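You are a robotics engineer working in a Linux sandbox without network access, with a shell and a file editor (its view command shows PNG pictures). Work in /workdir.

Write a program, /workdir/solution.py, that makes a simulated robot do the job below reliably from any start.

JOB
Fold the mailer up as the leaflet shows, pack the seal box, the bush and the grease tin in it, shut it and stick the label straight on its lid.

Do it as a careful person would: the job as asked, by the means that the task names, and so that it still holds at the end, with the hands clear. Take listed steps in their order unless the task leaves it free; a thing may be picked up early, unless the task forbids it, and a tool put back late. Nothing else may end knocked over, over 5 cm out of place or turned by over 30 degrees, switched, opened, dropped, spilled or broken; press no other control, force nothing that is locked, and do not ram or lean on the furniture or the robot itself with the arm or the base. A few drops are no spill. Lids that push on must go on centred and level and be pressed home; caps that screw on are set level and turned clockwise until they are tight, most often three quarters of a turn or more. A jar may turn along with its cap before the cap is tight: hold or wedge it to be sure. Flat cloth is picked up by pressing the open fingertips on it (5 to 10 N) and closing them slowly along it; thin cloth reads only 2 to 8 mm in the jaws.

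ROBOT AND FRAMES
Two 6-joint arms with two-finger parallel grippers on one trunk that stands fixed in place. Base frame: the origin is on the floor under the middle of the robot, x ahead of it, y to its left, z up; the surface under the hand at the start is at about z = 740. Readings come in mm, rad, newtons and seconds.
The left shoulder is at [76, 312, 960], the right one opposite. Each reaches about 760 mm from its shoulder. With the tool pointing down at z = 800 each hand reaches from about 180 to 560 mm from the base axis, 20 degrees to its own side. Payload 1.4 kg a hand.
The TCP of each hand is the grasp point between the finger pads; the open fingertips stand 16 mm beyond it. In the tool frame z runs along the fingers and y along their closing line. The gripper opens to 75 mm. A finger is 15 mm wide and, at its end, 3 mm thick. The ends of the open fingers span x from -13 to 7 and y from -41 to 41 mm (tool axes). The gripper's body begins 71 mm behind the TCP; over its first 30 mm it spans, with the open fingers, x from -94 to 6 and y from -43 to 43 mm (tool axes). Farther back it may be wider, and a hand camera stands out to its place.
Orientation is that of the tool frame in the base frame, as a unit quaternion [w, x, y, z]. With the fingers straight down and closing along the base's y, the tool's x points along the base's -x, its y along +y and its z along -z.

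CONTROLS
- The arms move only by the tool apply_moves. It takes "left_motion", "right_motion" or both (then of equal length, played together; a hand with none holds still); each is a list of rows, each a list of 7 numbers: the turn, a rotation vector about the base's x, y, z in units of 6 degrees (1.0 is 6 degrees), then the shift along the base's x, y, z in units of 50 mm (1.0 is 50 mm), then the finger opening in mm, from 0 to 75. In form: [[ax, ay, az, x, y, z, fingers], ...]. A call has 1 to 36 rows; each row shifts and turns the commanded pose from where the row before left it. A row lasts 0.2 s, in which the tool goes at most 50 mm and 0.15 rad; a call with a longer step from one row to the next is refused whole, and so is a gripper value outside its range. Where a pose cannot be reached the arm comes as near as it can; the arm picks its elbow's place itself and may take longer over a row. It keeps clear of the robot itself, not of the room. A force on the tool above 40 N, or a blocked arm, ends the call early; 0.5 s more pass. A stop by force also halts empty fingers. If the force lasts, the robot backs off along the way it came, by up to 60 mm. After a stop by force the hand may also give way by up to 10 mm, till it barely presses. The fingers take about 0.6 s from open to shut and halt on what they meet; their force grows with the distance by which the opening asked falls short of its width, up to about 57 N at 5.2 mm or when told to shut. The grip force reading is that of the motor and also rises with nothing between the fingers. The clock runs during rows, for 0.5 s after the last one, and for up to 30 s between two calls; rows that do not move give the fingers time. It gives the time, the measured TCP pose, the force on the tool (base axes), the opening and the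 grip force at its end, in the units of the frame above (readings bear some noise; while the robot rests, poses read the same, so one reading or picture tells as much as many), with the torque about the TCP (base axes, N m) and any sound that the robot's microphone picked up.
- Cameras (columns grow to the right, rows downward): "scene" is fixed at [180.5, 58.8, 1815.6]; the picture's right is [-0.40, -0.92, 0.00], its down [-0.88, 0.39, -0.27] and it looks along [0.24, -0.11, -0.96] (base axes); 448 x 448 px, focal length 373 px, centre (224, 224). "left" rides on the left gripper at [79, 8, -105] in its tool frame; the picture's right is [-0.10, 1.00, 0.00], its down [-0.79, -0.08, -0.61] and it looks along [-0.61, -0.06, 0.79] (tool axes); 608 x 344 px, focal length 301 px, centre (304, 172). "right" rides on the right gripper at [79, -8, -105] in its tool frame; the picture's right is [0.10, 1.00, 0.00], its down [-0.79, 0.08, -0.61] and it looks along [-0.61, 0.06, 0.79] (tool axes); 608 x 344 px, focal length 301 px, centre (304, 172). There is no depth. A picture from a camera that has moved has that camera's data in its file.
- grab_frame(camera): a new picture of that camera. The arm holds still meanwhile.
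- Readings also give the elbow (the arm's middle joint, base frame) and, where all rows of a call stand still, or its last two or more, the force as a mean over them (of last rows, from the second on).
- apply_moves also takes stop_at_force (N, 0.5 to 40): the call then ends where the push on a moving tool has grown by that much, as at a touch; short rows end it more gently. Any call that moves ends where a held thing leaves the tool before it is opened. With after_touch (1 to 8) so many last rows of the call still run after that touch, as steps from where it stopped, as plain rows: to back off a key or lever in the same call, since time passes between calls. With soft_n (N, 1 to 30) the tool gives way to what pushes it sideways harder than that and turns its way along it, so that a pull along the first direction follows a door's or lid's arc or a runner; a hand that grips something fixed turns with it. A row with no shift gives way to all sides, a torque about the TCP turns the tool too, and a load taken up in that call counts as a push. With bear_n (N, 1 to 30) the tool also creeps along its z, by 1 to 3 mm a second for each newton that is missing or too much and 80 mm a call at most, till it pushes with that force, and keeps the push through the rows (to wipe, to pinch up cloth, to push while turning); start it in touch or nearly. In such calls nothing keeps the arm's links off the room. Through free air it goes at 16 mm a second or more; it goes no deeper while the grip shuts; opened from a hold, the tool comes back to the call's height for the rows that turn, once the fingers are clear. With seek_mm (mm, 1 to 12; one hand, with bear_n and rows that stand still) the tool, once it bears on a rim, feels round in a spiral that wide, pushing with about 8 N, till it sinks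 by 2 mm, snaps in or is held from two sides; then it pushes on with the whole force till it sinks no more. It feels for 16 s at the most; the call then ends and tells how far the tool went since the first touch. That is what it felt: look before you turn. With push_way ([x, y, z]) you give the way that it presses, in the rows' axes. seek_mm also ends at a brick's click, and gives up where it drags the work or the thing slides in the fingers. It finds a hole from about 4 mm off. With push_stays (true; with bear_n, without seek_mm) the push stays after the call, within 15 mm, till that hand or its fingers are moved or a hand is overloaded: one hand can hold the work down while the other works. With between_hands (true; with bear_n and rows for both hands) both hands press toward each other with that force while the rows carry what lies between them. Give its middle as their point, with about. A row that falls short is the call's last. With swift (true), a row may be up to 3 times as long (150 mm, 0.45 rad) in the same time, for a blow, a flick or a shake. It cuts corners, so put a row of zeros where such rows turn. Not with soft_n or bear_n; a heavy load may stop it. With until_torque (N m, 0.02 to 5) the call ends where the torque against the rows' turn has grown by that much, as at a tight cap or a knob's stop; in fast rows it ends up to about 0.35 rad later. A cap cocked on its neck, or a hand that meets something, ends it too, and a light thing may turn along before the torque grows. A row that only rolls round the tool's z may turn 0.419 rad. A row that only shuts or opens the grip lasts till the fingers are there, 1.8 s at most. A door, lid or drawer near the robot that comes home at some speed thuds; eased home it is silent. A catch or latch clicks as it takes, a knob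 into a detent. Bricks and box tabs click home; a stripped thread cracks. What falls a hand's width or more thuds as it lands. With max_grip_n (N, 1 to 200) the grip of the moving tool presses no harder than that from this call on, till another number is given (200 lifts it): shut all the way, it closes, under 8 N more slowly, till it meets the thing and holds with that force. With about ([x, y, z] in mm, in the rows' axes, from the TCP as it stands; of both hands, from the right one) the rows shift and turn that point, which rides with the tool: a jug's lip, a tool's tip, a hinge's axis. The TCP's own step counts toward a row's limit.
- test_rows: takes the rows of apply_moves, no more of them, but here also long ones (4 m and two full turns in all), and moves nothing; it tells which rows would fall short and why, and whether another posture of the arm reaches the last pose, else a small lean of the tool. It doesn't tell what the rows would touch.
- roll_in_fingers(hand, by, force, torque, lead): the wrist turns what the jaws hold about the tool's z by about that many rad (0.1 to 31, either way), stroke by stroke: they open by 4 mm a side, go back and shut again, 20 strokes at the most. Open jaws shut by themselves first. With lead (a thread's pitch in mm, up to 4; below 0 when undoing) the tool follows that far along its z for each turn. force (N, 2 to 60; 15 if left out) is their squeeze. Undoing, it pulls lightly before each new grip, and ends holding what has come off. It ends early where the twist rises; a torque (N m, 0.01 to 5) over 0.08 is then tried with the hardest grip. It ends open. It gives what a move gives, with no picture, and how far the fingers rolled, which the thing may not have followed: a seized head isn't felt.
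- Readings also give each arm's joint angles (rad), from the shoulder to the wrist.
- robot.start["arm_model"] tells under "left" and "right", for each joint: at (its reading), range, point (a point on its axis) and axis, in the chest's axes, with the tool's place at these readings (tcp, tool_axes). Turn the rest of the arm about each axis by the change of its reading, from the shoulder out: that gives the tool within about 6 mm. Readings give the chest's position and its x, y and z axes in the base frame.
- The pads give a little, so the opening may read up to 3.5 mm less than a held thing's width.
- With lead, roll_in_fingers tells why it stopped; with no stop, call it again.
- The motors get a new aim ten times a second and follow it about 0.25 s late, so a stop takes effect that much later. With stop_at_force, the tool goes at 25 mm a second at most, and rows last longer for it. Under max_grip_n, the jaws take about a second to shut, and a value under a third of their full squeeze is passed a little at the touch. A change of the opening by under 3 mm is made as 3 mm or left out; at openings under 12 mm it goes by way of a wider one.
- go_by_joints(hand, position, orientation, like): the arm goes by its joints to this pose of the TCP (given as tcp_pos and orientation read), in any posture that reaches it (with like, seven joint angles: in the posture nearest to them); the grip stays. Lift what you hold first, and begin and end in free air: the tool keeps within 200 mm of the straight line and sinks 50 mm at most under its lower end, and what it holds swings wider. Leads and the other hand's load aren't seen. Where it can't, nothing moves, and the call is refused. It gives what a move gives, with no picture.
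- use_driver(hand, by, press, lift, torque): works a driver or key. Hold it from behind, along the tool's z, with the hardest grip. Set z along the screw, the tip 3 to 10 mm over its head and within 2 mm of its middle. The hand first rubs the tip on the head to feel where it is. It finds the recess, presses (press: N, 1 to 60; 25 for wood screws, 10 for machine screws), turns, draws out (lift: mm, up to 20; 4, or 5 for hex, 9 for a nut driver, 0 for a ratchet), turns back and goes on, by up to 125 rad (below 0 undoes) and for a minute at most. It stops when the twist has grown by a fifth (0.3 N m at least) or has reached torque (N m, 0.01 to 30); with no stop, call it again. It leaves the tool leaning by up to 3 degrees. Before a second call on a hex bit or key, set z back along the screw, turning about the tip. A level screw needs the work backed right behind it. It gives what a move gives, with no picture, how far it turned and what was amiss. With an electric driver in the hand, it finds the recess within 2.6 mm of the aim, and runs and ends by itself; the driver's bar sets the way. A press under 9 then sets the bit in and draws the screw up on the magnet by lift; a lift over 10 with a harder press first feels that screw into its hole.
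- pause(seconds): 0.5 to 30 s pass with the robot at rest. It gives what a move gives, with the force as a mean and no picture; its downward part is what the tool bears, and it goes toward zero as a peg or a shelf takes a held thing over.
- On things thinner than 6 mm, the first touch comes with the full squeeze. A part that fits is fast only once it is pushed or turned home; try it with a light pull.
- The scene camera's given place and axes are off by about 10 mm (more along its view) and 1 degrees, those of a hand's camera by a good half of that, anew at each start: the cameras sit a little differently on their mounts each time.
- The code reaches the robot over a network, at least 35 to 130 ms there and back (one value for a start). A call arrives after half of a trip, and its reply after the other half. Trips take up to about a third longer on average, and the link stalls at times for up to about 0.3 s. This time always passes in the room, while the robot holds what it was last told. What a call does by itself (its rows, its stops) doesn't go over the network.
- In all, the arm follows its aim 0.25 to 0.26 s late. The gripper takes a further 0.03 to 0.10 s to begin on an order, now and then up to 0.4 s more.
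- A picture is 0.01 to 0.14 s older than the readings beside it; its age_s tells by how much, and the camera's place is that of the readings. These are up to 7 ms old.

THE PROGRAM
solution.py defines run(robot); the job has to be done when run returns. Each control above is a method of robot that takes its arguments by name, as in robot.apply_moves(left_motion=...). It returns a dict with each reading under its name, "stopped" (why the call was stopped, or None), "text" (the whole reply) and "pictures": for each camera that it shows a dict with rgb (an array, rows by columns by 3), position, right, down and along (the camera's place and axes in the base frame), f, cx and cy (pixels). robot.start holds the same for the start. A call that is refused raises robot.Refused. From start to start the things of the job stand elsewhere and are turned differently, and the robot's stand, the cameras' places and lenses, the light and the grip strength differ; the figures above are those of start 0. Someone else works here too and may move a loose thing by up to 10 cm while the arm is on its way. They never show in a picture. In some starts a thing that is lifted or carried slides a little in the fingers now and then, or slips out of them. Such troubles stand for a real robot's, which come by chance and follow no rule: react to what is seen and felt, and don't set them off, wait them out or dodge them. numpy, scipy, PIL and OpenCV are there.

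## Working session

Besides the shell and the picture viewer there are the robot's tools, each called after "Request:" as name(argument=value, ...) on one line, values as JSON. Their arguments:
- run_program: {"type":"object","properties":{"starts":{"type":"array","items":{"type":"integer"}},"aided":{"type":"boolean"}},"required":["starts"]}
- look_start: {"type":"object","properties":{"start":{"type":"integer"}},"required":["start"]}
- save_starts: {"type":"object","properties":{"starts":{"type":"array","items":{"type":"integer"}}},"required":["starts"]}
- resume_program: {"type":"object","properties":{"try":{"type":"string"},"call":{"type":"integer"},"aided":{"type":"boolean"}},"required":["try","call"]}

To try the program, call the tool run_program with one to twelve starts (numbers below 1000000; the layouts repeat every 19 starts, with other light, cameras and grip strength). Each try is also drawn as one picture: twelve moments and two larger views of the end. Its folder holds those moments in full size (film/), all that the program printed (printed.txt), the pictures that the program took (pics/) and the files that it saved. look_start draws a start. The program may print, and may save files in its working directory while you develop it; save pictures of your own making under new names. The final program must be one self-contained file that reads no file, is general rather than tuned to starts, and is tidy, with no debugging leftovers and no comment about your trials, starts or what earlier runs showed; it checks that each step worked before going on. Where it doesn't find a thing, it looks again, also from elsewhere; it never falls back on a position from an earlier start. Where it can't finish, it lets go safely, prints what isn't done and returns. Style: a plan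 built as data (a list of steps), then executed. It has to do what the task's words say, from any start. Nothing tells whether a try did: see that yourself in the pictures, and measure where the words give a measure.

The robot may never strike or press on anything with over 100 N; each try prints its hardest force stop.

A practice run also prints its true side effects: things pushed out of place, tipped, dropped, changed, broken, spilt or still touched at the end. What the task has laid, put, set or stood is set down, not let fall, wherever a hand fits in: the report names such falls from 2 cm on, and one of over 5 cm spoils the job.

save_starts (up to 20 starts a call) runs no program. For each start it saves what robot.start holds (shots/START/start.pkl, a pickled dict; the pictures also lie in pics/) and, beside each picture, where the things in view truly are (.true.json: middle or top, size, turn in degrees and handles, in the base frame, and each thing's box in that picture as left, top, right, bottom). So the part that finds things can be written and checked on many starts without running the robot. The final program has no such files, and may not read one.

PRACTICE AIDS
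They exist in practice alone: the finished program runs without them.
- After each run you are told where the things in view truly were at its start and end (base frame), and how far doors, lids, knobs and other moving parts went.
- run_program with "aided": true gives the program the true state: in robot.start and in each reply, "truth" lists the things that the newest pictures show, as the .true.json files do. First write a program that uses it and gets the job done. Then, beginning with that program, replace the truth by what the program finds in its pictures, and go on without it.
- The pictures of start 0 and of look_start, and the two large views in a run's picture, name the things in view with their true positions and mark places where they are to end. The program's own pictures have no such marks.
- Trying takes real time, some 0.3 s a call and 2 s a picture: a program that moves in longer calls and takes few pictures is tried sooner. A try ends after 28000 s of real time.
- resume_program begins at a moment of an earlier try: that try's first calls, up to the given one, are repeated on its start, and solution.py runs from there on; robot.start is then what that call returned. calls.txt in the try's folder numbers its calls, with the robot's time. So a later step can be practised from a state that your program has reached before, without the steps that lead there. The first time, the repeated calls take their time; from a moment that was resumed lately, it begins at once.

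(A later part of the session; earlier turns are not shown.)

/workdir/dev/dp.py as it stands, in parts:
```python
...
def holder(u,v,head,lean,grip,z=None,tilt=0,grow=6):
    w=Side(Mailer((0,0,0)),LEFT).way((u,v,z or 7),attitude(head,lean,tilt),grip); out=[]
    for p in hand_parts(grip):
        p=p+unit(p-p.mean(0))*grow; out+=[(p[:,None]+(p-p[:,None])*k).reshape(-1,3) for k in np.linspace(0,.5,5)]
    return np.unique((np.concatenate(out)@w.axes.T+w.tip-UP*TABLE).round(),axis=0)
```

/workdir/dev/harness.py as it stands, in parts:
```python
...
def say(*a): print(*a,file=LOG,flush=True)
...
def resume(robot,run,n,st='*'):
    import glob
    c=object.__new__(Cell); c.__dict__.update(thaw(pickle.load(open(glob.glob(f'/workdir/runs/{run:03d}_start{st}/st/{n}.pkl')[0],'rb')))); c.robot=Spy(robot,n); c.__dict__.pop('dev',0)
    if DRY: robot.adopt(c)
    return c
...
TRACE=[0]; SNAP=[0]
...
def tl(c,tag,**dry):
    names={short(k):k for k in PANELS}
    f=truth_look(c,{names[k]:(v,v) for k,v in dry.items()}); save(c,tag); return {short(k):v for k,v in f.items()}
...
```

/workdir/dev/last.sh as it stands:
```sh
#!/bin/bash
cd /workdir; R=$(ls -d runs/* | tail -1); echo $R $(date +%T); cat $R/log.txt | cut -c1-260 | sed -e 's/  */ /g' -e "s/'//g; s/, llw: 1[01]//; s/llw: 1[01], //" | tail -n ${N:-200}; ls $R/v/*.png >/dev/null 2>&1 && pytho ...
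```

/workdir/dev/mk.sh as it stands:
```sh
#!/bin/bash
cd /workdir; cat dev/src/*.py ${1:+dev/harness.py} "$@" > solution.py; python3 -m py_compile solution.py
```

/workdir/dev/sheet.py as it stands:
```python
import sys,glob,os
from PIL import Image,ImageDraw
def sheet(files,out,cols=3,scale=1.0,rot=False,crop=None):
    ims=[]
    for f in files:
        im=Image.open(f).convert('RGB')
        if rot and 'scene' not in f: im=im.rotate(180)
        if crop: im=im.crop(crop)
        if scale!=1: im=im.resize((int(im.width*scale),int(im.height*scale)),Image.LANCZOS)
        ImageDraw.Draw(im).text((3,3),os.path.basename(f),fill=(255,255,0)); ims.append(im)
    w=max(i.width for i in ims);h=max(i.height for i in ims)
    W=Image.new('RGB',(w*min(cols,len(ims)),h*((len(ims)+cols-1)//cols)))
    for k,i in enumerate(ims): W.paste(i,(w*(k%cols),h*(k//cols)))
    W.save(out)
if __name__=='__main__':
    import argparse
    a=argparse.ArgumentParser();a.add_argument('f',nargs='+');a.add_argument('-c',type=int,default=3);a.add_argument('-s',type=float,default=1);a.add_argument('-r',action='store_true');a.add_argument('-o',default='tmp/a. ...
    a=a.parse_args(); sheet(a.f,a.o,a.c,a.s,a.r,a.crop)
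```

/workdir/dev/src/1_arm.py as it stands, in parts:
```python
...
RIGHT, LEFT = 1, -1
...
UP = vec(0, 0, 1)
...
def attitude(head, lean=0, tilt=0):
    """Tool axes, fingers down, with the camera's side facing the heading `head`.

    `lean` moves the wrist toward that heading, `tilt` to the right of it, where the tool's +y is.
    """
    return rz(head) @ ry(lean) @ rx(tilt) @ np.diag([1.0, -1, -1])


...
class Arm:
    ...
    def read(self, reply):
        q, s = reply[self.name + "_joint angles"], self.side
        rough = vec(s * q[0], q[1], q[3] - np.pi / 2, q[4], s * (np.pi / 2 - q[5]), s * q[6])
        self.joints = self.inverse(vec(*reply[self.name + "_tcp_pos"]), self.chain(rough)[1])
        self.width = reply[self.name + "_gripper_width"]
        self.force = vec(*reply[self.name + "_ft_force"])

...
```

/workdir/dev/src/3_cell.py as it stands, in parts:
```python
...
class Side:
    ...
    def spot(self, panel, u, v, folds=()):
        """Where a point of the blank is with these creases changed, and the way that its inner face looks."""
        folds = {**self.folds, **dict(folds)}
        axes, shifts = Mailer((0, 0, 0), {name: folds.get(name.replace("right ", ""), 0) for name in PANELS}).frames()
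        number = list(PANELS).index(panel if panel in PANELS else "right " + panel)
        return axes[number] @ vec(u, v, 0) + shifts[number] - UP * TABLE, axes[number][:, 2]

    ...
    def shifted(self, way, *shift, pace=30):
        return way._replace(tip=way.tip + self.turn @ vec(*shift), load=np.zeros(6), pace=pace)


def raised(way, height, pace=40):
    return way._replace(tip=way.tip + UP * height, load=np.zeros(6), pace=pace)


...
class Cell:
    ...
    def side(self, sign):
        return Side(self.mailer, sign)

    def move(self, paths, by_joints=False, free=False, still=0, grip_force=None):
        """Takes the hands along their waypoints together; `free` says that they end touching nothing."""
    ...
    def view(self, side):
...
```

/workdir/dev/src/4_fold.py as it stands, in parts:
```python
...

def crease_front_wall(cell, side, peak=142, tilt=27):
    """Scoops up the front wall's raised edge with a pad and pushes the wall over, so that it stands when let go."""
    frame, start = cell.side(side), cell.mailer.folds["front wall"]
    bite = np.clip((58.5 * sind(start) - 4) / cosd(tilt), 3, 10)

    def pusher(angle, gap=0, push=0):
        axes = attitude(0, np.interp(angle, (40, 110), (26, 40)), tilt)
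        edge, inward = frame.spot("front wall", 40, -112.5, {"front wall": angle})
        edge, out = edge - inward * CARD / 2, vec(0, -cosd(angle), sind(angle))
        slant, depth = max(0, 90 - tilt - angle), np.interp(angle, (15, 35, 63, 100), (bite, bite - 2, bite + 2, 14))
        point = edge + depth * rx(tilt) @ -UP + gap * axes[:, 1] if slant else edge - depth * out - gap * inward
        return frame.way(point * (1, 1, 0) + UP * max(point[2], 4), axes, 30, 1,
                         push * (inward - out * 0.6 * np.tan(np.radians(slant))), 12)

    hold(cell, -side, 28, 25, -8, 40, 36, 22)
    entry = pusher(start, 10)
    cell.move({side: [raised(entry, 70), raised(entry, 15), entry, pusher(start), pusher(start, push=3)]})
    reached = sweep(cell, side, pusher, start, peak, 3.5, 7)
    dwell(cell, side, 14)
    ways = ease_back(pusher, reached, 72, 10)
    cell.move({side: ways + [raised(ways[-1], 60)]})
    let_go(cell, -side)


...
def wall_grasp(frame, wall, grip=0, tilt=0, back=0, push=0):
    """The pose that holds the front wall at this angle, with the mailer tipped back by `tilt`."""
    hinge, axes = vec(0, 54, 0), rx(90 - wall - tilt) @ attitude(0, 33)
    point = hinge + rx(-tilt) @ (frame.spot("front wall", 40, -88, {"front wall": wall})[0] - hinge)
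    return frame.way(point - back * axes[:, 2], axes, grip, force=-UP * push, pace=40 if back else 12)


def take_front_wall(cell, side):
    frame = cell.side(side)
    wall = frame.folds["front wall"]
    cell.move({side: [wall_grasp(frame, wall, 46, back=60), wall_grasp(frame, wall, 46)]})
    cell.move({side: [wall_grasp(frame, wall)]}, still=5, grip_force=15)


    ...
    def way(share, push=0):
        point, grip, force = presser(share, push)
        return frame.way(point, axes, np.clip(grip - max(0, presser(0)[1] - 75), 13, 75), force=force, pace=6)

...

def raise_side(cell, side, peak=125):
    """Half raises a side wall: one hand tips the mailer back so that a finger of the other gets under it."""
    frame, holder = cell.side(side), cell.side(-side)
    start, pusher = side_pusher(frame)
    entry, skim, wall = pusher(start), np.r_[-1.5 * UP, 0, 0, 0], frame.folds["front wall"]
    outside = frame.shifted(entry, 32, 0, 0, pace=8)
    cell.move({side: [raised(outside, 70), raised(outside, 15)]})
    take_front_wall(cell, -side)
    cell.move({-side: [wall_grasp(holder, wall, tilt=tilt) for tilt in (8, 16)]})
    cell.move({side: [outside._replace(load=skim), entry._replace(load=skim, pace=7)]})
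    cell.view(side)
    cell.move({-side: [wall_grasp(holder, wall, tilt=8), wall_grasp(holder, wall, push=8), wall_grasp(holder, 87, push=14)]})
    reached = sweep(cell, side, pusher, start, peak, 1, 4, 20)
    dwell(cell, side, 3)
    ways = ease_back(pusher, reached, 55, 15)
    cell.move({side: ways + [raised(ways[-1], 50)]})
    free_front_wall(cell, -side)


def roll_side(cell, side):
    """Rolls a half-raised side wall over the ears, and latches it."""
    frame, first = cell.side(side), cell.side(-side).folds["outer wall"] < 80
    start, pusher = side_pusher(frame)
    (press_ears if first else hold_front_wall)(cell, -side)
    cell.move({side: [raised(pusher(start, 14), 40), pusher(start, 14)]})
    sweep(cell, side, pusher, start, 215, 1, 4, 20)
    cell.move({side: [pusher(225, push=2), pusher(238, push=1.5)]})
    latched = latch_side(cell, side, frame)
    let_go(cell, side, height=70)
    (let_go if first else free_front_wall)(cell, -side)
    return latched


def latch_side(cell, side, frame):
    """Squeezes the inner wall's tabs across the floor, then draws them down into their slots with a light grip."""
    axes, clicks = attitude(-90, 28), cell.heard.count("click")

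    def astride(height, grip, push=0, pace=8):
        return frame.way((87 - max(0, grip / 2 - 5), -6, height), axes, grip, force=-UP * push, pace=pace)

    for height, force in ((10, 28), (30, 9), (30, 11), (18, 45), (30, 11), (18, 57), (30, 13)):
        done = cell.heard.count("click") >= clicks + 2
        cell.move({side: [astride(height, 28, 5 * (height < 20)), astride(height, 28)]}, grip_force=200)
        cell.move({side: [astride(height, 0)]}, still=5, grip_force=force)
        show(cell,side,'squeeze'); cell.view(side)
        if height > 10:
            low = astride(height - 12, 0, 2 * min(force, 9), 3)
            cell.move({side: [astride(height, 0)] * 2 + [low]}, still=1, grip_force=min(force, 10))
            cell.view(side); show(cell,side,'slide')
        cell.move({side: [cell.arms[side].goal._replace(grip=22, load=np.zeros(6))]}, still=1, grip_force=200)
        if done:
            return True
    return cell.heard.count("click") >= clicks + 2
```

```bash
cd /workdir; dev/last.sh 3 0.6 3 | cut -c1-190 | grep -a -v ' aim '
```

```text
runs/054_start5 01:29:31
 322 l shift [0. 0.] 0 z 741.0 tilt 0 {liw: 1, lwt: 0, low: 0, rwt: 80}
 324 r shift [0. 0.] 0 z 741.0 tilt 0 {fw: 88, liw: 1, riw: 99, rwt: 80, row: 90, lwt: 0, bw: 91, low: 0}
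 326 r shift [1. 3.] 0 z 745.0 tilt 4 {fw: 88, liw: 1, riw: 99, rwt: 80, row: 90, lwt: 0, bw: 91, low: 0}
 328 r shift [1. 2.] 0 z 758.0 tilt 13 {fw: 88, liw: 1, riw: 99, rwt: 80, row: 90, lwt: 0, bw: 91, low: 0}
 330 l shift [2. 2.] 0 z 758.0 tilt 13 {liw: 1, fw: 88, lwt: 0, riw: 99, rwt: 80, row: 90, low: 0, bw: 91}
 333 r shift [ 6. -1.] -1 z 744.0 tilt 2 {liw: 1, fw: 90, riw: 99, rwt: 80, lwt: 1, row: 90, low: 2, bw: 91}
 335 l shift [ 6. -1.] -1 z 743.0 tilt 2 {liw: 9, fw: 90, riw: 99, rwt: 80, lwt: 10, row: 90, low: 12, bw: 91}
 337 l shift [ 6. -1.] -1 z 742.0 tilt 1 {liw: 11, fw: 89, lwt: 12, riw: 99, rwt: 80, row: 90, low: 28, bw: 91}
 339 l shift [ 6. -1.] -1 z 742.0 tilt 1 {liw: 8, fw: 89, lwt: 9, riw: 99, rwt: 80, row: 90, low: 48}
 341 l shift [ 6. -1.] -1 z 742.0 tilt 0 {liw: 8, fw: 88, lwt: 9, riw: 99, rwt: 80, row: 90, low: 62}
 343 l shift [8. 1.] -2 z 742.0 tilt 0 {liw: 4, lwt: 6, fw: 88, riw: 99, rwt: 80, row: 90, low: 65}
 345 l shift [10. 3.] -3 z 742.0 tilt 0 {liw: 3, lwt: 4, fw: 88, riw: 99, rwt: 80, row: 90, low: 68, bw: 86}
 347 l shift [10. 3.] -3 z 742.0 tilt 0 {liw: 4, lwt: 4, fw: 88, riw: 99, rwt: 80, row: 90, low: 68, bw: 86}
 349 l shift [10. 3.] -3 z 742.0 tilt 0 {liw: 4, lwt: 5, fw: 88, riw: 99, rwt: 80, row: 90, low: 68, bw: 86}
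 351 l shift [11. 3.] -3 z 742.0 tilt 0 {liw: 4, lwt: 5, fw: 88, riw: 99, rwt: 80, row: 90, low: 68, bw: 86}
 353 l shift [11. 3.] -3 z 744.0 tilt 3 {fw: 90, riw: 99, rwt: 80, row: 90, liw: 1, lwt: 1, bw: 88, low: 36}
 355 r shift [10. 1.] -3 z 741.0 tilt 0 {rwt: 80, liw: 1, riw: 99, row: 90, fw: 90, lwt: 1, low: 36}
 359 at [417. -20. -93.] {fw: 85, bw: 87, rfe: 90, rbe: 90, row: 90, rwt: 80, riw: 99, lfe: 97, lbe: 94, llw: 12, low: 45}
== call 359 t=614 raised
```

```bash
cd /workdir; python3 - <<'E'
s=open('dev/src/4_fold.py').read()
s=s.replace('''def raise_side(cell, side, peak=125):''','''def clear_wing(cell, side):
    """Pushes a lid wing back, out of the way of the side wall."""
    frame = cell.side(side)
    edge = frame.spot("lid wing", 129, 178, {"back wall": 90})[0]
    near, far = (frame.way((118, v, 116), attitude(-90, 25, -50), 0, pace=15) for v in (edge[1] - 32, 72))
    cell.move({side: [frame.shifted(near, 30, -10, 25, pace=40), near, far, far, frame.shifted(near, 60, 0, 15)]})


def raise_side(cell, side, peak=125):''')
s=s.replace('''    cell.move({side: [raised(outside, 70), raised(outside, 15)]})
    take_front_wall(cell, -side)
''','''    take_front_wall(cell, -side)
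    if holder.folds["outer wall"] > 80:
        cell.move({-side: [wall_grasp(holder, wall, push=8)]})
        clear_wing(cell, side)
    cell.move({side: [raised(outside, 70), raised(outside, 15)]})
''')
s=s.replace("    cell.view(side)\n    cell.move({-side: [wall_grasp(holder, wall, tilt=8), wall_grasp(holder, wall, push=8), wall_grasp(holder, 87, push=14)]})",
"    cell.move({-side: [wall_grasp(holder, wall, tilt=8), raised(wall_grasp(holder, wall), -5, 8), wall_grasp(holder, 87, push=14)]})")
s=s.replace('''    (press_ears if first else hold_front_wall)(cell, -side)
''','''    (press_ears if first else hold_front_wall)(cell, -side)
    if first:
        clear_wing(cell, side)
''')
i=s.index('    axes, clicks = attitude(-90, 28)')
s=s[:i]+'''    axes, clicks = attitude(-90, 28), cell.heard.count("click")

    def astride(height, grip, push=0, pace=8):
        return frame.way((87 - max(0, grip / 2 - 5), -6, height), axes, grip, force=-UP * push, pace=pace)

    for height, force in ((10, 28), (30, 9), (18, 45), (30, 11), (18, 57), (30, 13)):
        cell.move({side: [astride(height, 28, 5 * (height < 20)), astride(height, 28)]}, grip_force=200)
        cell.move({side: [astride(height, 0)]}, still=5, grip_force=force)
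        if height > 10:
            low = astride(max(10, height - 10), 0, 1.8 * min(force, 9), 3)
            cell.move({side: [astride(height, 0)] * 2 + [low]}, still=1, grip_force=min(force, 10))
        cell.move({side: [cell.arms[side].goal._replace(grip=22, load=np.zeros(6))]}, still=1, grip_force=200)
        if cell.heard.count("click") > clicks:
            return True
    return False
'''
s=s.replace("def crease_front_wall(cell, side, peak=142,","def crease_front_wall(cell, side, peak=128,")
open('dev/src/4_fold.py','w').write(s)
E
cat > dev/x4.py <<'E'
@guard
def run(robot):
    c=resume(robot,53,320,5); s=LEFT; c.mailer.folds['front wall']=85
    raise_side(c,s); c.mailer.folds['left outer wall']=49; f=tl(c,'raised',low=50,liw=8,llw=-3); 
    TRACE[0]=99; say('latched',roll_side(c,s)); TRACE[0]=0;c.mailer.folds.update({'left outer wall':90,'left wall top':81,'left inner wall':99}); f=tl(c,'rolled')
E
dev/mk.sh dev/x4.py && python3 dev/fake.py 5 2>&1 | grep -a -v '^   [0-9]' | awk '!s[$1]++' | cut -c1-200
```

```text
-- 5
   traced2:1251/clear_wing:1082 {'l finger llw': (-2, '15/20')}
   traced2:1251/raise_side:1096 {'r finger fw': (-3, '1/5')}
   traced2:1251/raise_side:1098 {'r finger fw': (-3, '4/10')}
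== call 338 t=37 raised
   traced2:1251/hold_front_wall:1030 {'r finger fw': (-2, '4/5')}
   traced2:1251/sweep:918 {'l finger liw': (-2, '2/5')}
   traced2:1251/latch_side:1131 {'l finger lfe': (-5, '2/2')}
   traced2:1251/latch_side:1135 {'l finger low': (-2, '1/1')}
   traced2:1251/latch_side:1134 {'l finger lfe': (-4, '8/8')}
latched False
dry ok
```

Request:
resume_program(try="053_start5", call=320, aided=true)

```text
start 5: the program ran to its end; ended at 661 s after 49 calls; force stops 0; side effects: none; picture: runs/055_start5/film.png
truly, at the start (base frame, mm): mailer middle [440.0, -51.0, 741.0], turned -91.0 degrees; seal box middle [476.0, 268.0, 748.0], turned -32.0 degrees; mailer inside top [444.0, -51.0, 743.0], turned -91.0 degrees; bush middle [608.0, 206.0, 749.0], turned 171.0 degrees; grease tin middle [608.0, 294.0, 749.0], turned -75.0 degrees; label middle [626.0, -426.0, 815.0], turned -94.0 degrees; mailer front wall middle [357.0, -50.0, 741.0], turned to 0.0 degrees (shut 90.0, open 0.0); mailer right front ear middle [357.0, -161.0, 741.0], turned to -0.0 degrees (shut 90.0, open 0.0); mailer left front ear middle [359.0, 61.0, 741.0], turned to -0.0 degrees (shut 90.0, open 0.0); mailer right outer wall middle [439.0, -171.0, 741.0], turned to -0.0 degrees (shut 90.0, open 0.0); mailer right wall top middle [438.0, -204.0, 741.0], turned to 0.0 degrees (shut 90.0, open 0.0); mailer left outer wall middle [441.0, 70.0, 741.0], turned to -0.0 degrees (shut 90.0, open 0.0); mailer right inner wall middle [438.0, -236.0, 741.0], turned to 0.0 degrees (shut 90.0, open 0.0); mailer left wall top middle [442.0, 103.0, 741.0], turned to 0.0 degrees (shut 90.0, open 0.0); mailer back wall middle [524.0, -51.0, 741.0], turned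 to -0.0 degrees (shut 90.0, open 0.0); mailer right back ear middle [521.0, -163.0, 741.0], turned to 0.0 degrees (shut 90.0, open 0.0)
truly, at the end (base frame, mm): mailer middle [438.0, -5.0, 741.0], turned -95.0 degrees; seal box middle [476.0, 268.0, 748.0], turned -32.0 degrees; mailer inside top [442.0, -6.0, 743.0], turned -95.0 degrees; bush middle [608.0, 206.0, 749.0], turned 171.0 degrees; grease tin middle [608.0, 294.0, 749.0], turned -75.0 degrees; label middle [626.0, -426.0, 815.0], turned -94.0 degrees; mailer tuck flap middle [494.0, -10.0, 931.0], turned to -0.2 degrees (shut 90.0, open 0.0); mailer right lid wing middle [484.0, -111.0, 853.0], turned to 0.0 degrees (shut 90.0, open 0.0); mailer left wall top middle [446.0, 82.0, 801.0], turned to 83.1 degrees (shut 90.0, open 0.0); mailer left lid wing middle [503.0, 90.0, 853.0], turned to -1.6 degrees (shut 90.0, open 0.0); mailer right wall top middle [431.0, -93.0, 801.0], turned to 80.3 degrees (shut 90.0, open 0.0); mailer lid middle [493.0, -10.0, 853.0], turned to 0.0 degrees (shut 90.0, open 0.0); mailer left outer wall middle [446.0, 85.0, 771.0], turned to 89.6 degrees (shut 90.0, open 0.0); mailer left inner wall middle [446.0, 78.0, 772.0], turned to 96.1 degrees (shut 90.0, open 0.0); mailer front wall middle [384.0, -1.0, 771.0], turned to 89.4 degrees (shut 90.0, open 0.0); mailer right inner wall middle [431.0, -89.0, 773.0], turned to 98.9 degrees (shut 90.0, open 0.0)
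truly, parts that move: mailer front wall turns from 90 (shut) to 0 (open) degrees: 0 at the start, 0 to 89.4 on the way, 89.4 at the end; mailer right front ear turns from 90 (shut) to 0 (open) degrees: -0 at the start, -0 to 89.5 on the way, 89.5 at the end; mailer left front ear turns from 90 (shut) to 0 (open) degrees: -0 at the start, -0 to 98.4 on the way, 89.5 at the end; mailer right outer wall turns from 90 (shut) to 0 (open) degrees: -0 at the start, -0 to 89.6 on the way, 89.6 at the end; mailer right wall top turns from 90 (shut) to 0 (open) degrees: 0 at the start, 0 to 80.3 on the way, 80.3 at the end; mailer left outer wall turns from 90 (shut) to 0 (open) degrees: -0 at the start, -0 to 90.6 on the way, 89.6 at the end; mailer right inner wall turns from 90 (shut) to 0 (open) degrees: 0 at the start, 0 to 98.9 on the way, 98.9 at the end; mailer left wall top turns from 90 (shut) to 0 (open) degrees: 0 at the start, 0 to 94.7 on the way, 83.1 at the end
```

```bash
cd /workdir; dev/last.sh 3 0.7 3 | cut -c1-190 | grep -a -v ' aim ' | sed 's/rwt: 80, //; s/riw: 99, //; s/row: 90, //; s/rfe: 90, //; s/rbe: 90, //'
```

```text
runs/055_start5 01:43:30
 341 at [417. -15. -91.] {fw: 85, bw: 87, lfe: 97, lbe: 94, llw: -2, low: 49, lwt: 6}
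== call 341 t=616 raised
 344 r at [ 40 -56 35] err [ 3.4 0. -3.1] F [ 1.7 -1.5 18.7] cmd [ 0. 0. -14.] w 3 {fw: 88, bw: 88, lfe: 97, lbe: 94, low: 49}
 346 l at [-133 -4 98] err [ 1.9 -0.9 1.9] F [-0.5 1.5 -0.1] cmd [ 1. -0. 0.2] w 0 {fw: 88, lwt: 6, llw: -2, low: 67, lfe: 97, lbe: 94}
 347 l at [-105 -5 101] err [-0. 0.2 0.9] F [-0.3 0.2 0.3] cmd [ 0.7 0. -0.1] w 0 {liw: 2, fw: 88, lwt: 7, llw: -2, low: 80, lfe: 97, lbe: 94}
 348 l at [-82 -4 98] err [-1.8 0. -1.1] F [-1.6 0.4 0. ] cmd [ 0.7 0. -0.3] w 8 {liw: 7, lwt: 13, fw: 88, llw: -2, low: 90, lfe: 97, lbe: 94}
 349 l at [-75 -3 88] err [-1.4 0.1 0.4] F [-1.9 -1.2 1.6] cmd [ 0.7 0. -0.7] w 28 {liw: 13, lwt: 33, fw: 88, low: 91, llw: -2, lfe: 97, lbe: 94}
 350 l at [-75 -2 80] err [ 1.2 -0. 1.3] F [-0.7 -0.3 1.7] cmd [ 0.6 -0. -1.1] w 45 {liw: 14, lwt: 48, fw: 87, low: 91, lfe: 97, llw: -2, lbe: 94}
 351 l at [-80 -3 70] err [ 4.3 -0.4 1. ] F [-1.4 -2. 1.9] cmd [ 0.3 0. -1.4] w 64 {lwt: 63, liw: 13, fw: 87, low: 90, lfe: 97, lbe: 94, llw: -2}
 352 l at [-81 -4 60] err [ 0.8 0.3 -0.2] F [-0.4 -1.2 1.8] cmd [-0.2 0. -1.6] w 70 {lwt: 84, liw: 12, low: 87, lfe: 97, fw: 87, lbe: 94, llw: -2}
 353 l at [-80 -5 49] err [-0.3 0.9 4.6] F [ 0.2 -1.3 3.9] cmd [-0.8 -0. -1.5] w 63 {lwt: 89, liw: 20, low: 83, lfe: 97, fw: 87, lbe: 94, llw: -2}
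 354 l at [-78 -5 44] err [-0.7 1. 3.3] F [-0.2 -1. 4.4] cmd [-1.4 0. -2. ] w 55 {lwt: 78, liw: 39, low: 85, lfe: 98, fw: 88, lbe: 94, llw: -2}
 355 l at [-78 -5 44] err [-3.1 1.1 0.9] F [-0.5 -1.8 3.3] cmd [-1.7 0. -2.5] w 55 {lwt: 73, liw: 50, low: 86, lfe: 98, fw: 88, lbe: 94, llw: -2}
 356 l at [-76 -6 33] err [-2.5 1. 0.9] F [ 1. -0.9 2.1] cmd [-1.3 0. -0.8] w 31 {liw: 51, lwt: 95, low: 89, lfe: 90, lbe: 90, fw: 88, llw: -2}
 !! 357 [stopped in row 5 (left hand): the held thing left the tool; the commanded pose is now the measured one]
 !! 362 [heard: click, click]
 362 l at [-87 -6 20] err [ -1.8 -5.3 -12.1] F [ 0.3 -0.4 15. ] cmd [ 0. 0. -16.2] w 9 {lfe: 90, low: 90, liw: 98, lwt: 83, lbe: 90, fw: 87, bw: 89}
latched True
 369 at [438. -5. -95.] {fw: 89, bw: 87, lfe: 90, lbe: 94, llw: -2, low: 90, lwt: 83, liw: 96}
== call 369 t=661 rolled
```

```bash
cd /workdir; ls dev dev/src; wc -l dev/src/*.py; cat dev/src/1_arm.py
```

```text
dev:
L.py
ba.py
base.py
colfit.py
cu.py
dp.py
dry.py
e1.py
e10.py
e11.py
e12.py
e2.py
e3.py
e4.py
e5.py
e6.py
e7.py
e8.py
e9.py
err.py
err2.py
fake.py
fing.py
harness.py
hs.py
hv.py
kin.py
kin0.py
last.sh
lib.py
mk.sh
ops.py
rc.py
reach.py
rect.py
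rect2.py
rig.py
sheet.py
src
stiff.py
t1.py
tips.py
top.py
tv.py
x1.py
x2.py
x3.py
x4.py
zoom.py

dev/src:
1_arm.py
2_see.py
3_cell.py
4_fold.py
  251 dev/src/1_arm.py
  350 dev/src/2_see.py
  219 dev/src/3_cell.py
  318 dev/src/4_fold.py
 1138 total
"""Fold a roll-end mailer, pack three parts in it, shut it and label it.

Lengths are in mm, forces in N and angles in degrees, but for the arms' joints (rad).
The mailer's own frame has its origin under the middle of its floor, u to the right,
v toward the lid and z up. Moves are written for its right side and mirrored for the left.
"""
import re
from collections import namedtuple
from itertools import product

import cv2
import numpy as np
from scipy.ndimage import map_coordinates
from scipy.optimize import least_squares
from scipy.spatial.transform import Rotation

TABLE = 740.0
RIGHT, LEFT = 1, -1
NAME = {RIGHT: "right", LEFT: "left"}


class Trouble(Exception):
    """A step did not go as it should."""


# ---------------------------------------------------------------- geometry

def vec(*values):
    return np.array(values, float)


UP = vec(0, 0, 1)


def sind(angle):
    return np.sin(np.radians(angle))


def cosd(angle):
    return np.cos(np.radians(angle))


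def rx(angle):
    c, s = cosd(angle), sind(angle)
    return np.array([[1, 0, 0], [0, c, -s], [0, s, c]])


def ry(angle):
    c, s = cosd(angle), sind(angle)
    return np.array([[c, 0, s], [0, 1, 0], [-s, 0, c]])


def rz(angle):
    c, s = cosd(angle), sind(angle)
    return np.array([[c, -s, 0], [s, c, 0], [0, 0, 1]])


def rotation(vector):
    return Rotation.from_rotvec(vector, degrees=True).as_matrix()


def turn_of(matrix):
    return Rotation.from_matrix(matrix).as_rotvec(degrees=True)


def norm(vectors):
    return np.linalg.norm(vectors, axis=-1)


def unit(vectors):
    return vectors / (norm(vectors)[..., None] + 1e-9)


def wrap(angle, period=360):
    return (angle + period / 2) % period - period / 2


def attitude(head, lean=0, tilt=0):
    """Tool axes, fingers down, with the camera's side facing the heading `head`.

    `lean` moves the wrist toward that heading, `tilt` to the right of it, where the tool's +y is.
    """
    return rz(head) @ ry(lean) @ rx(tilt) @ np.diag([1.0, -1, -1])


# ---------------------------------------------------------------- arms

# A waypoint: the point between the fingertips, the tool's axes, the opening,
# the wrench that the tool is to exert there, and the mm per row on the way to it.
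Way = namedtuple("Way", "tip axes grip load pace", defaults=(np.zeros(6), 40))

TIP = vec(0, 0, 16)
FLANGE = vec(166.3, 0, -44)
TOOL_ON_FLANGE = np.array([[0, 0, 1.0], [0, 1, 0], [-1, 0, 0]])
JOINT_RANGE = np.array([[-2.58, 2.58], [-1.535, 2.059], [-1.30, 1.483],
                        [-1.535, 1.535], [-1.535, 1.535], [-2.059, 2.059]])
JOINT_STIFFNESS = vec(80, 60, 60, 12, 12, 10)
JOINT_LAG = np.radians([0.1, 0.3, 0.17, 0.3, 0.3, 0.2])
LINK_WEIGHTS = vec(1.5, 1, 0.45, 0.4, 0.7) * 9.81e-3
# Errors of an arm: joint offsets, sag per N m, and the camera's shift and turn on its mount.
ERROR_MEAN = np.r_[np.zeros(6), 0, 0.05, 0.17, 0.8, 0.5, 0, np.zeros(6)]
ERROR_SPREAD = np.r_[1.5, 1.5, 2, 3, 2, 2, 0.01, 0.08, 0.12, 0.3, 0.3, 0.01, 6, 5, 6, 0.6, 0.6, 0.6]
# Cross-sections of a finger from its end to its root: z, least x, thickness.
FINGER = [(16, -7, 3), (-12, -31, 9), (-57, -93, 21)]


def block(xs, ys, zs):
    return np.array(list(product(xs, ys, zs)), float)


def hand_parts(grip):
    """Corners of the hand's convex parts in tool axes, from the point between the fingertips."""
    sections = [block((x, 7), (grip / 2, grip / 2 + thick), (z,)) for z, x, thick in FINGER]
    finger = [np.r_[a, b] for a, b in zip(sections, sections[1:])]
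    parts = finger + [part * (1, -1, 1) for part in finger]
    half = max(43, grip / 2 + 22)
    parts += [block((-94, 7), (-half, half), (-57, -100)), block((-77, -11), (-33, 33), (-100, -200)),
              block((66, 96), (-20, 20), (-100, -130))]
    return [part - TIP for part in parts]


def joint_margin(joints):
    return min((joints - JOINT_RANGE[:, 0]).min(), (JOINT_RANGE[:, 1] - joints).min())


class Arm:
    """One arm: its kinematics, its calibrated errors and what it was last told."""

    def __init__(self, side, start):
        self.side, self.name = side, NAME[side]
        self.shoulder = vec(60, -300 * side, 960)
        self.errors = ERROR_MEAN.copy()
        self.read(start)
        self.restart()
        picture = start["pictures"][self.name]
        tcp, axes = self.sent
        self.camera_place = axes.T @ (picture["position"] - tcp)
        self.camera_axes = rotation(turn_of(axes.T @ np.c_[picture["right"], picture["down"], picture["along"]]))

    def chain(self, joints):
        """The TCP, the tool's axes, and a point and the direction of each joint's axis."""
        offsets = [(0, 0, 0), (20, 0, 0), (0, 0, 264), (245, 0, 60), (74, 0, 0), (0, 0, 0)]
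        point, axes, points, directions = self.shoulder, np.eye(3), [], []
        for offset, axis, angle in zip(offsets, (2, 1, 1, 1, 2, 0), np.degrees(joints)):
            point = point + axes @ offset
            points.append(point)
            directions.append(axes[:, axis])
            axes = axes @ (rx, ry, rz)[axis](angle)
        return point + axes @ FLANGE, axes @ TOOL_ON_FLANGE, np.array(points), np.array(directions)

    def inverse(self, tcp, axes):
        flange = axes @ TOOL_ON_FLANGE.T
        wrist = tcp - flange @ FLANGE - self.shoulder
        swing = np.arctan2(wrist[1], wrist[0])
        local = rz(-np.degrees(swing)) @ flange
        pitch = np.arctan2(-local[2, 0], local[0, 0])
        out, up = np.hypot(*wrist[:2]) - 20 - 74 * np.cos(pitch), wrist[2] + 74 * np.sin(pitch)
        forearm = np.hypot(245, 60)
        bend = np.arccos(np.clip((out ** 2 + up ** 2 - 264 ** 2 - forearm ** 2) / (2 * 264 * forearm), -1, 1))
        shoulder = np.arctan2(out, up) - np.arctan2(forearm * np.sin(bend), 264 + forearm * np.cos(bend))
        elbow = bend - np.arctan2(245, 60)
        return vec(swing, shoulder, elbow, pitch - shoulder - elbow,
                   np.arcsin(np.clip(local[1, 0], -1, 1)), np.arctan2(-local[1, 2], local[1, 1]))

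    def gravity(self, joints):
        _, axes, points, directions = self.chain(joints)
        centres = np.r_[(points[1:4] + points[2:5]) / 2, points[4] + np.outer((20, 75), axes[:, 2])]
        arms = np.array([LINK_WEIGHTS[j - 1:] @ (centres[j - 1:] - points[j]) for j in range(1, 6)])
        return np.r_[0, arms[:, 0] * directions[1:, 1] - arms[:, 1] * directions[1:, 0]]

    def deflection(self, torques, errors):
        return np.radians(errors[:6] + errors[6:12] * torques)

    def joints_for(self, tip, axes):
        """The joint readings at which the fingertips truly have this pose."""
        true = joints = self.inverse(tip - axes @ TIP, axes)
        for _ in range(2):
            joints = true - self.deflection(self.gravity(joints), self.errors)
        return joints

    def pose(self, joints=None):
        """Where the fingertips truly are at these joint readings (default: the present ones)."""
        joints = self.joints if joints is None else joints
        tcp, axes = self.chain(joints + self.deflection(self.gravity(joints), self.errors))[:2]
        return tcp + axes @ TIP, axes

    def camera(self, joints, torques, errors):
        tcp, axes = self.chain(joints + self.deflection(torques, errors))[:2]
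        place, camera_axes = self.mount(errors)
        return tcp + axes @ place, axes @ camera_axes

    def mount(self, errors):
        return self.camera_place + errors[12:15], self.camera_axes @ rotation(errors[15:18])

    def read(self, reply):
        q, s = reply[self.name + "_joint angles"], self.side
        rough = vec(s * q[0], q[1], q[3] - np.pi / 2, q[4], s * (np.pi / 2 - q[5]), s * q[6])
        self.joints = self.inverse(vec(*reply[self.name + "_tcp_pos"]), self.chain(rough)[1])
        self.width = reply[self.name + "_gripper_width"]
        self.force = vec(*reply[self.name + "_ft_force"])

    def restart(self):
        """Takes the measured pose as the commanded one, as the robot does after a stop."""
        self.aim, self.lag = self.joints, np.zeros(6)
        self.sent = self.chain(self.joints)[:2]
        self.goal = Way(*self.pose(), self.goal.grip if hasattr(self, "goal") else min(self.width, 75))

    def trim(self):
        """In free air: makes the next row correct most of what the arm fell short by."""
        miss = self.aim - self.joints
        share = 1.0 if np.abs(miss).max() > 0.02 else 0.6
        self.sent = self.chain(self.aim + self.lag - share * miss)[:2]

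    def sample(self, ways, by_joints=False):
        """The path through these waypoints as (joints, opening, wrench), one for each row."""
        samples, last, joints = [], self.goal, self.aim
        for way in ways:
            turn = turn_of(way.axes @ last.axes.T)
            end = self.joints_for(way.tip, way.axes)
            if by_joints:
                between = [self.chain(joints + (end - joints) * k)[:2] for k in np.linspace(0, 1, 9)]
                length = 8 * max(norm(b[0] - a[0]) for a, b in zip(between, between[1:]))
                angle = 8 * max(norm(turn_of(b[1] @ a[1].T)) for a, b in zip(between, between[1:]))
            else:
                length, angle = norm(way.tip - last.tip), norm(turn)
            count = int(np.ceil(max(1, length / way.pace, angle / min(6.5, way.pace / 3),
                                    norm((way.load - last.load)[:3]) / 3)))
            for k in np.arange(1, count + 1) / count:
                step = joints + (end - joints) * k if by_joints else self.joints_for(
                    last.tip + (way.tip - last.tip) * k, rotation(turn * k) @ last.axes)
                samples.append((step, last.grip + (way.grip - last.grip) * k,
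                                last.load + (way.load - last.load) * k))
            last, joints = way, end
        return samples

    def wind_up(self, joints, load):
        """How far the soft joints must be told to go on for the tool to exert this wrench."""
        tcp, axes, points, directions = self.chain(joints)
        levers = np.cross(directions, (tcp + axes @ TIP - points) / 1000)
        return np.c_[levers, directions] @ load / JOINT_STIFFNESS

    def row(self, joints, grip, load):
        self.lag = np.clip(self.lag + 2 * (joints - self.aim), -JOINT_LAG, JOINT_LAG)
        self.aim = joints
        tcp, axes = self.chain(joints + self.lag + self.wind_up(joints, load))[:2]
        turn, shift = turn_of(axes @ self.sent[1].T), tcp - self.sent[0]
        share = min(1, 8.5 / (norm(turn) + 1e-9), 49.5 / (norm(shift) + 1e-9))
        self.sent = self.sent[0] + shift * share, rotation(turn * share) @ self.sent[1]
        return [float(x) for x in (*(turn * share / 6), *(shift * share / 50), grip)]
```

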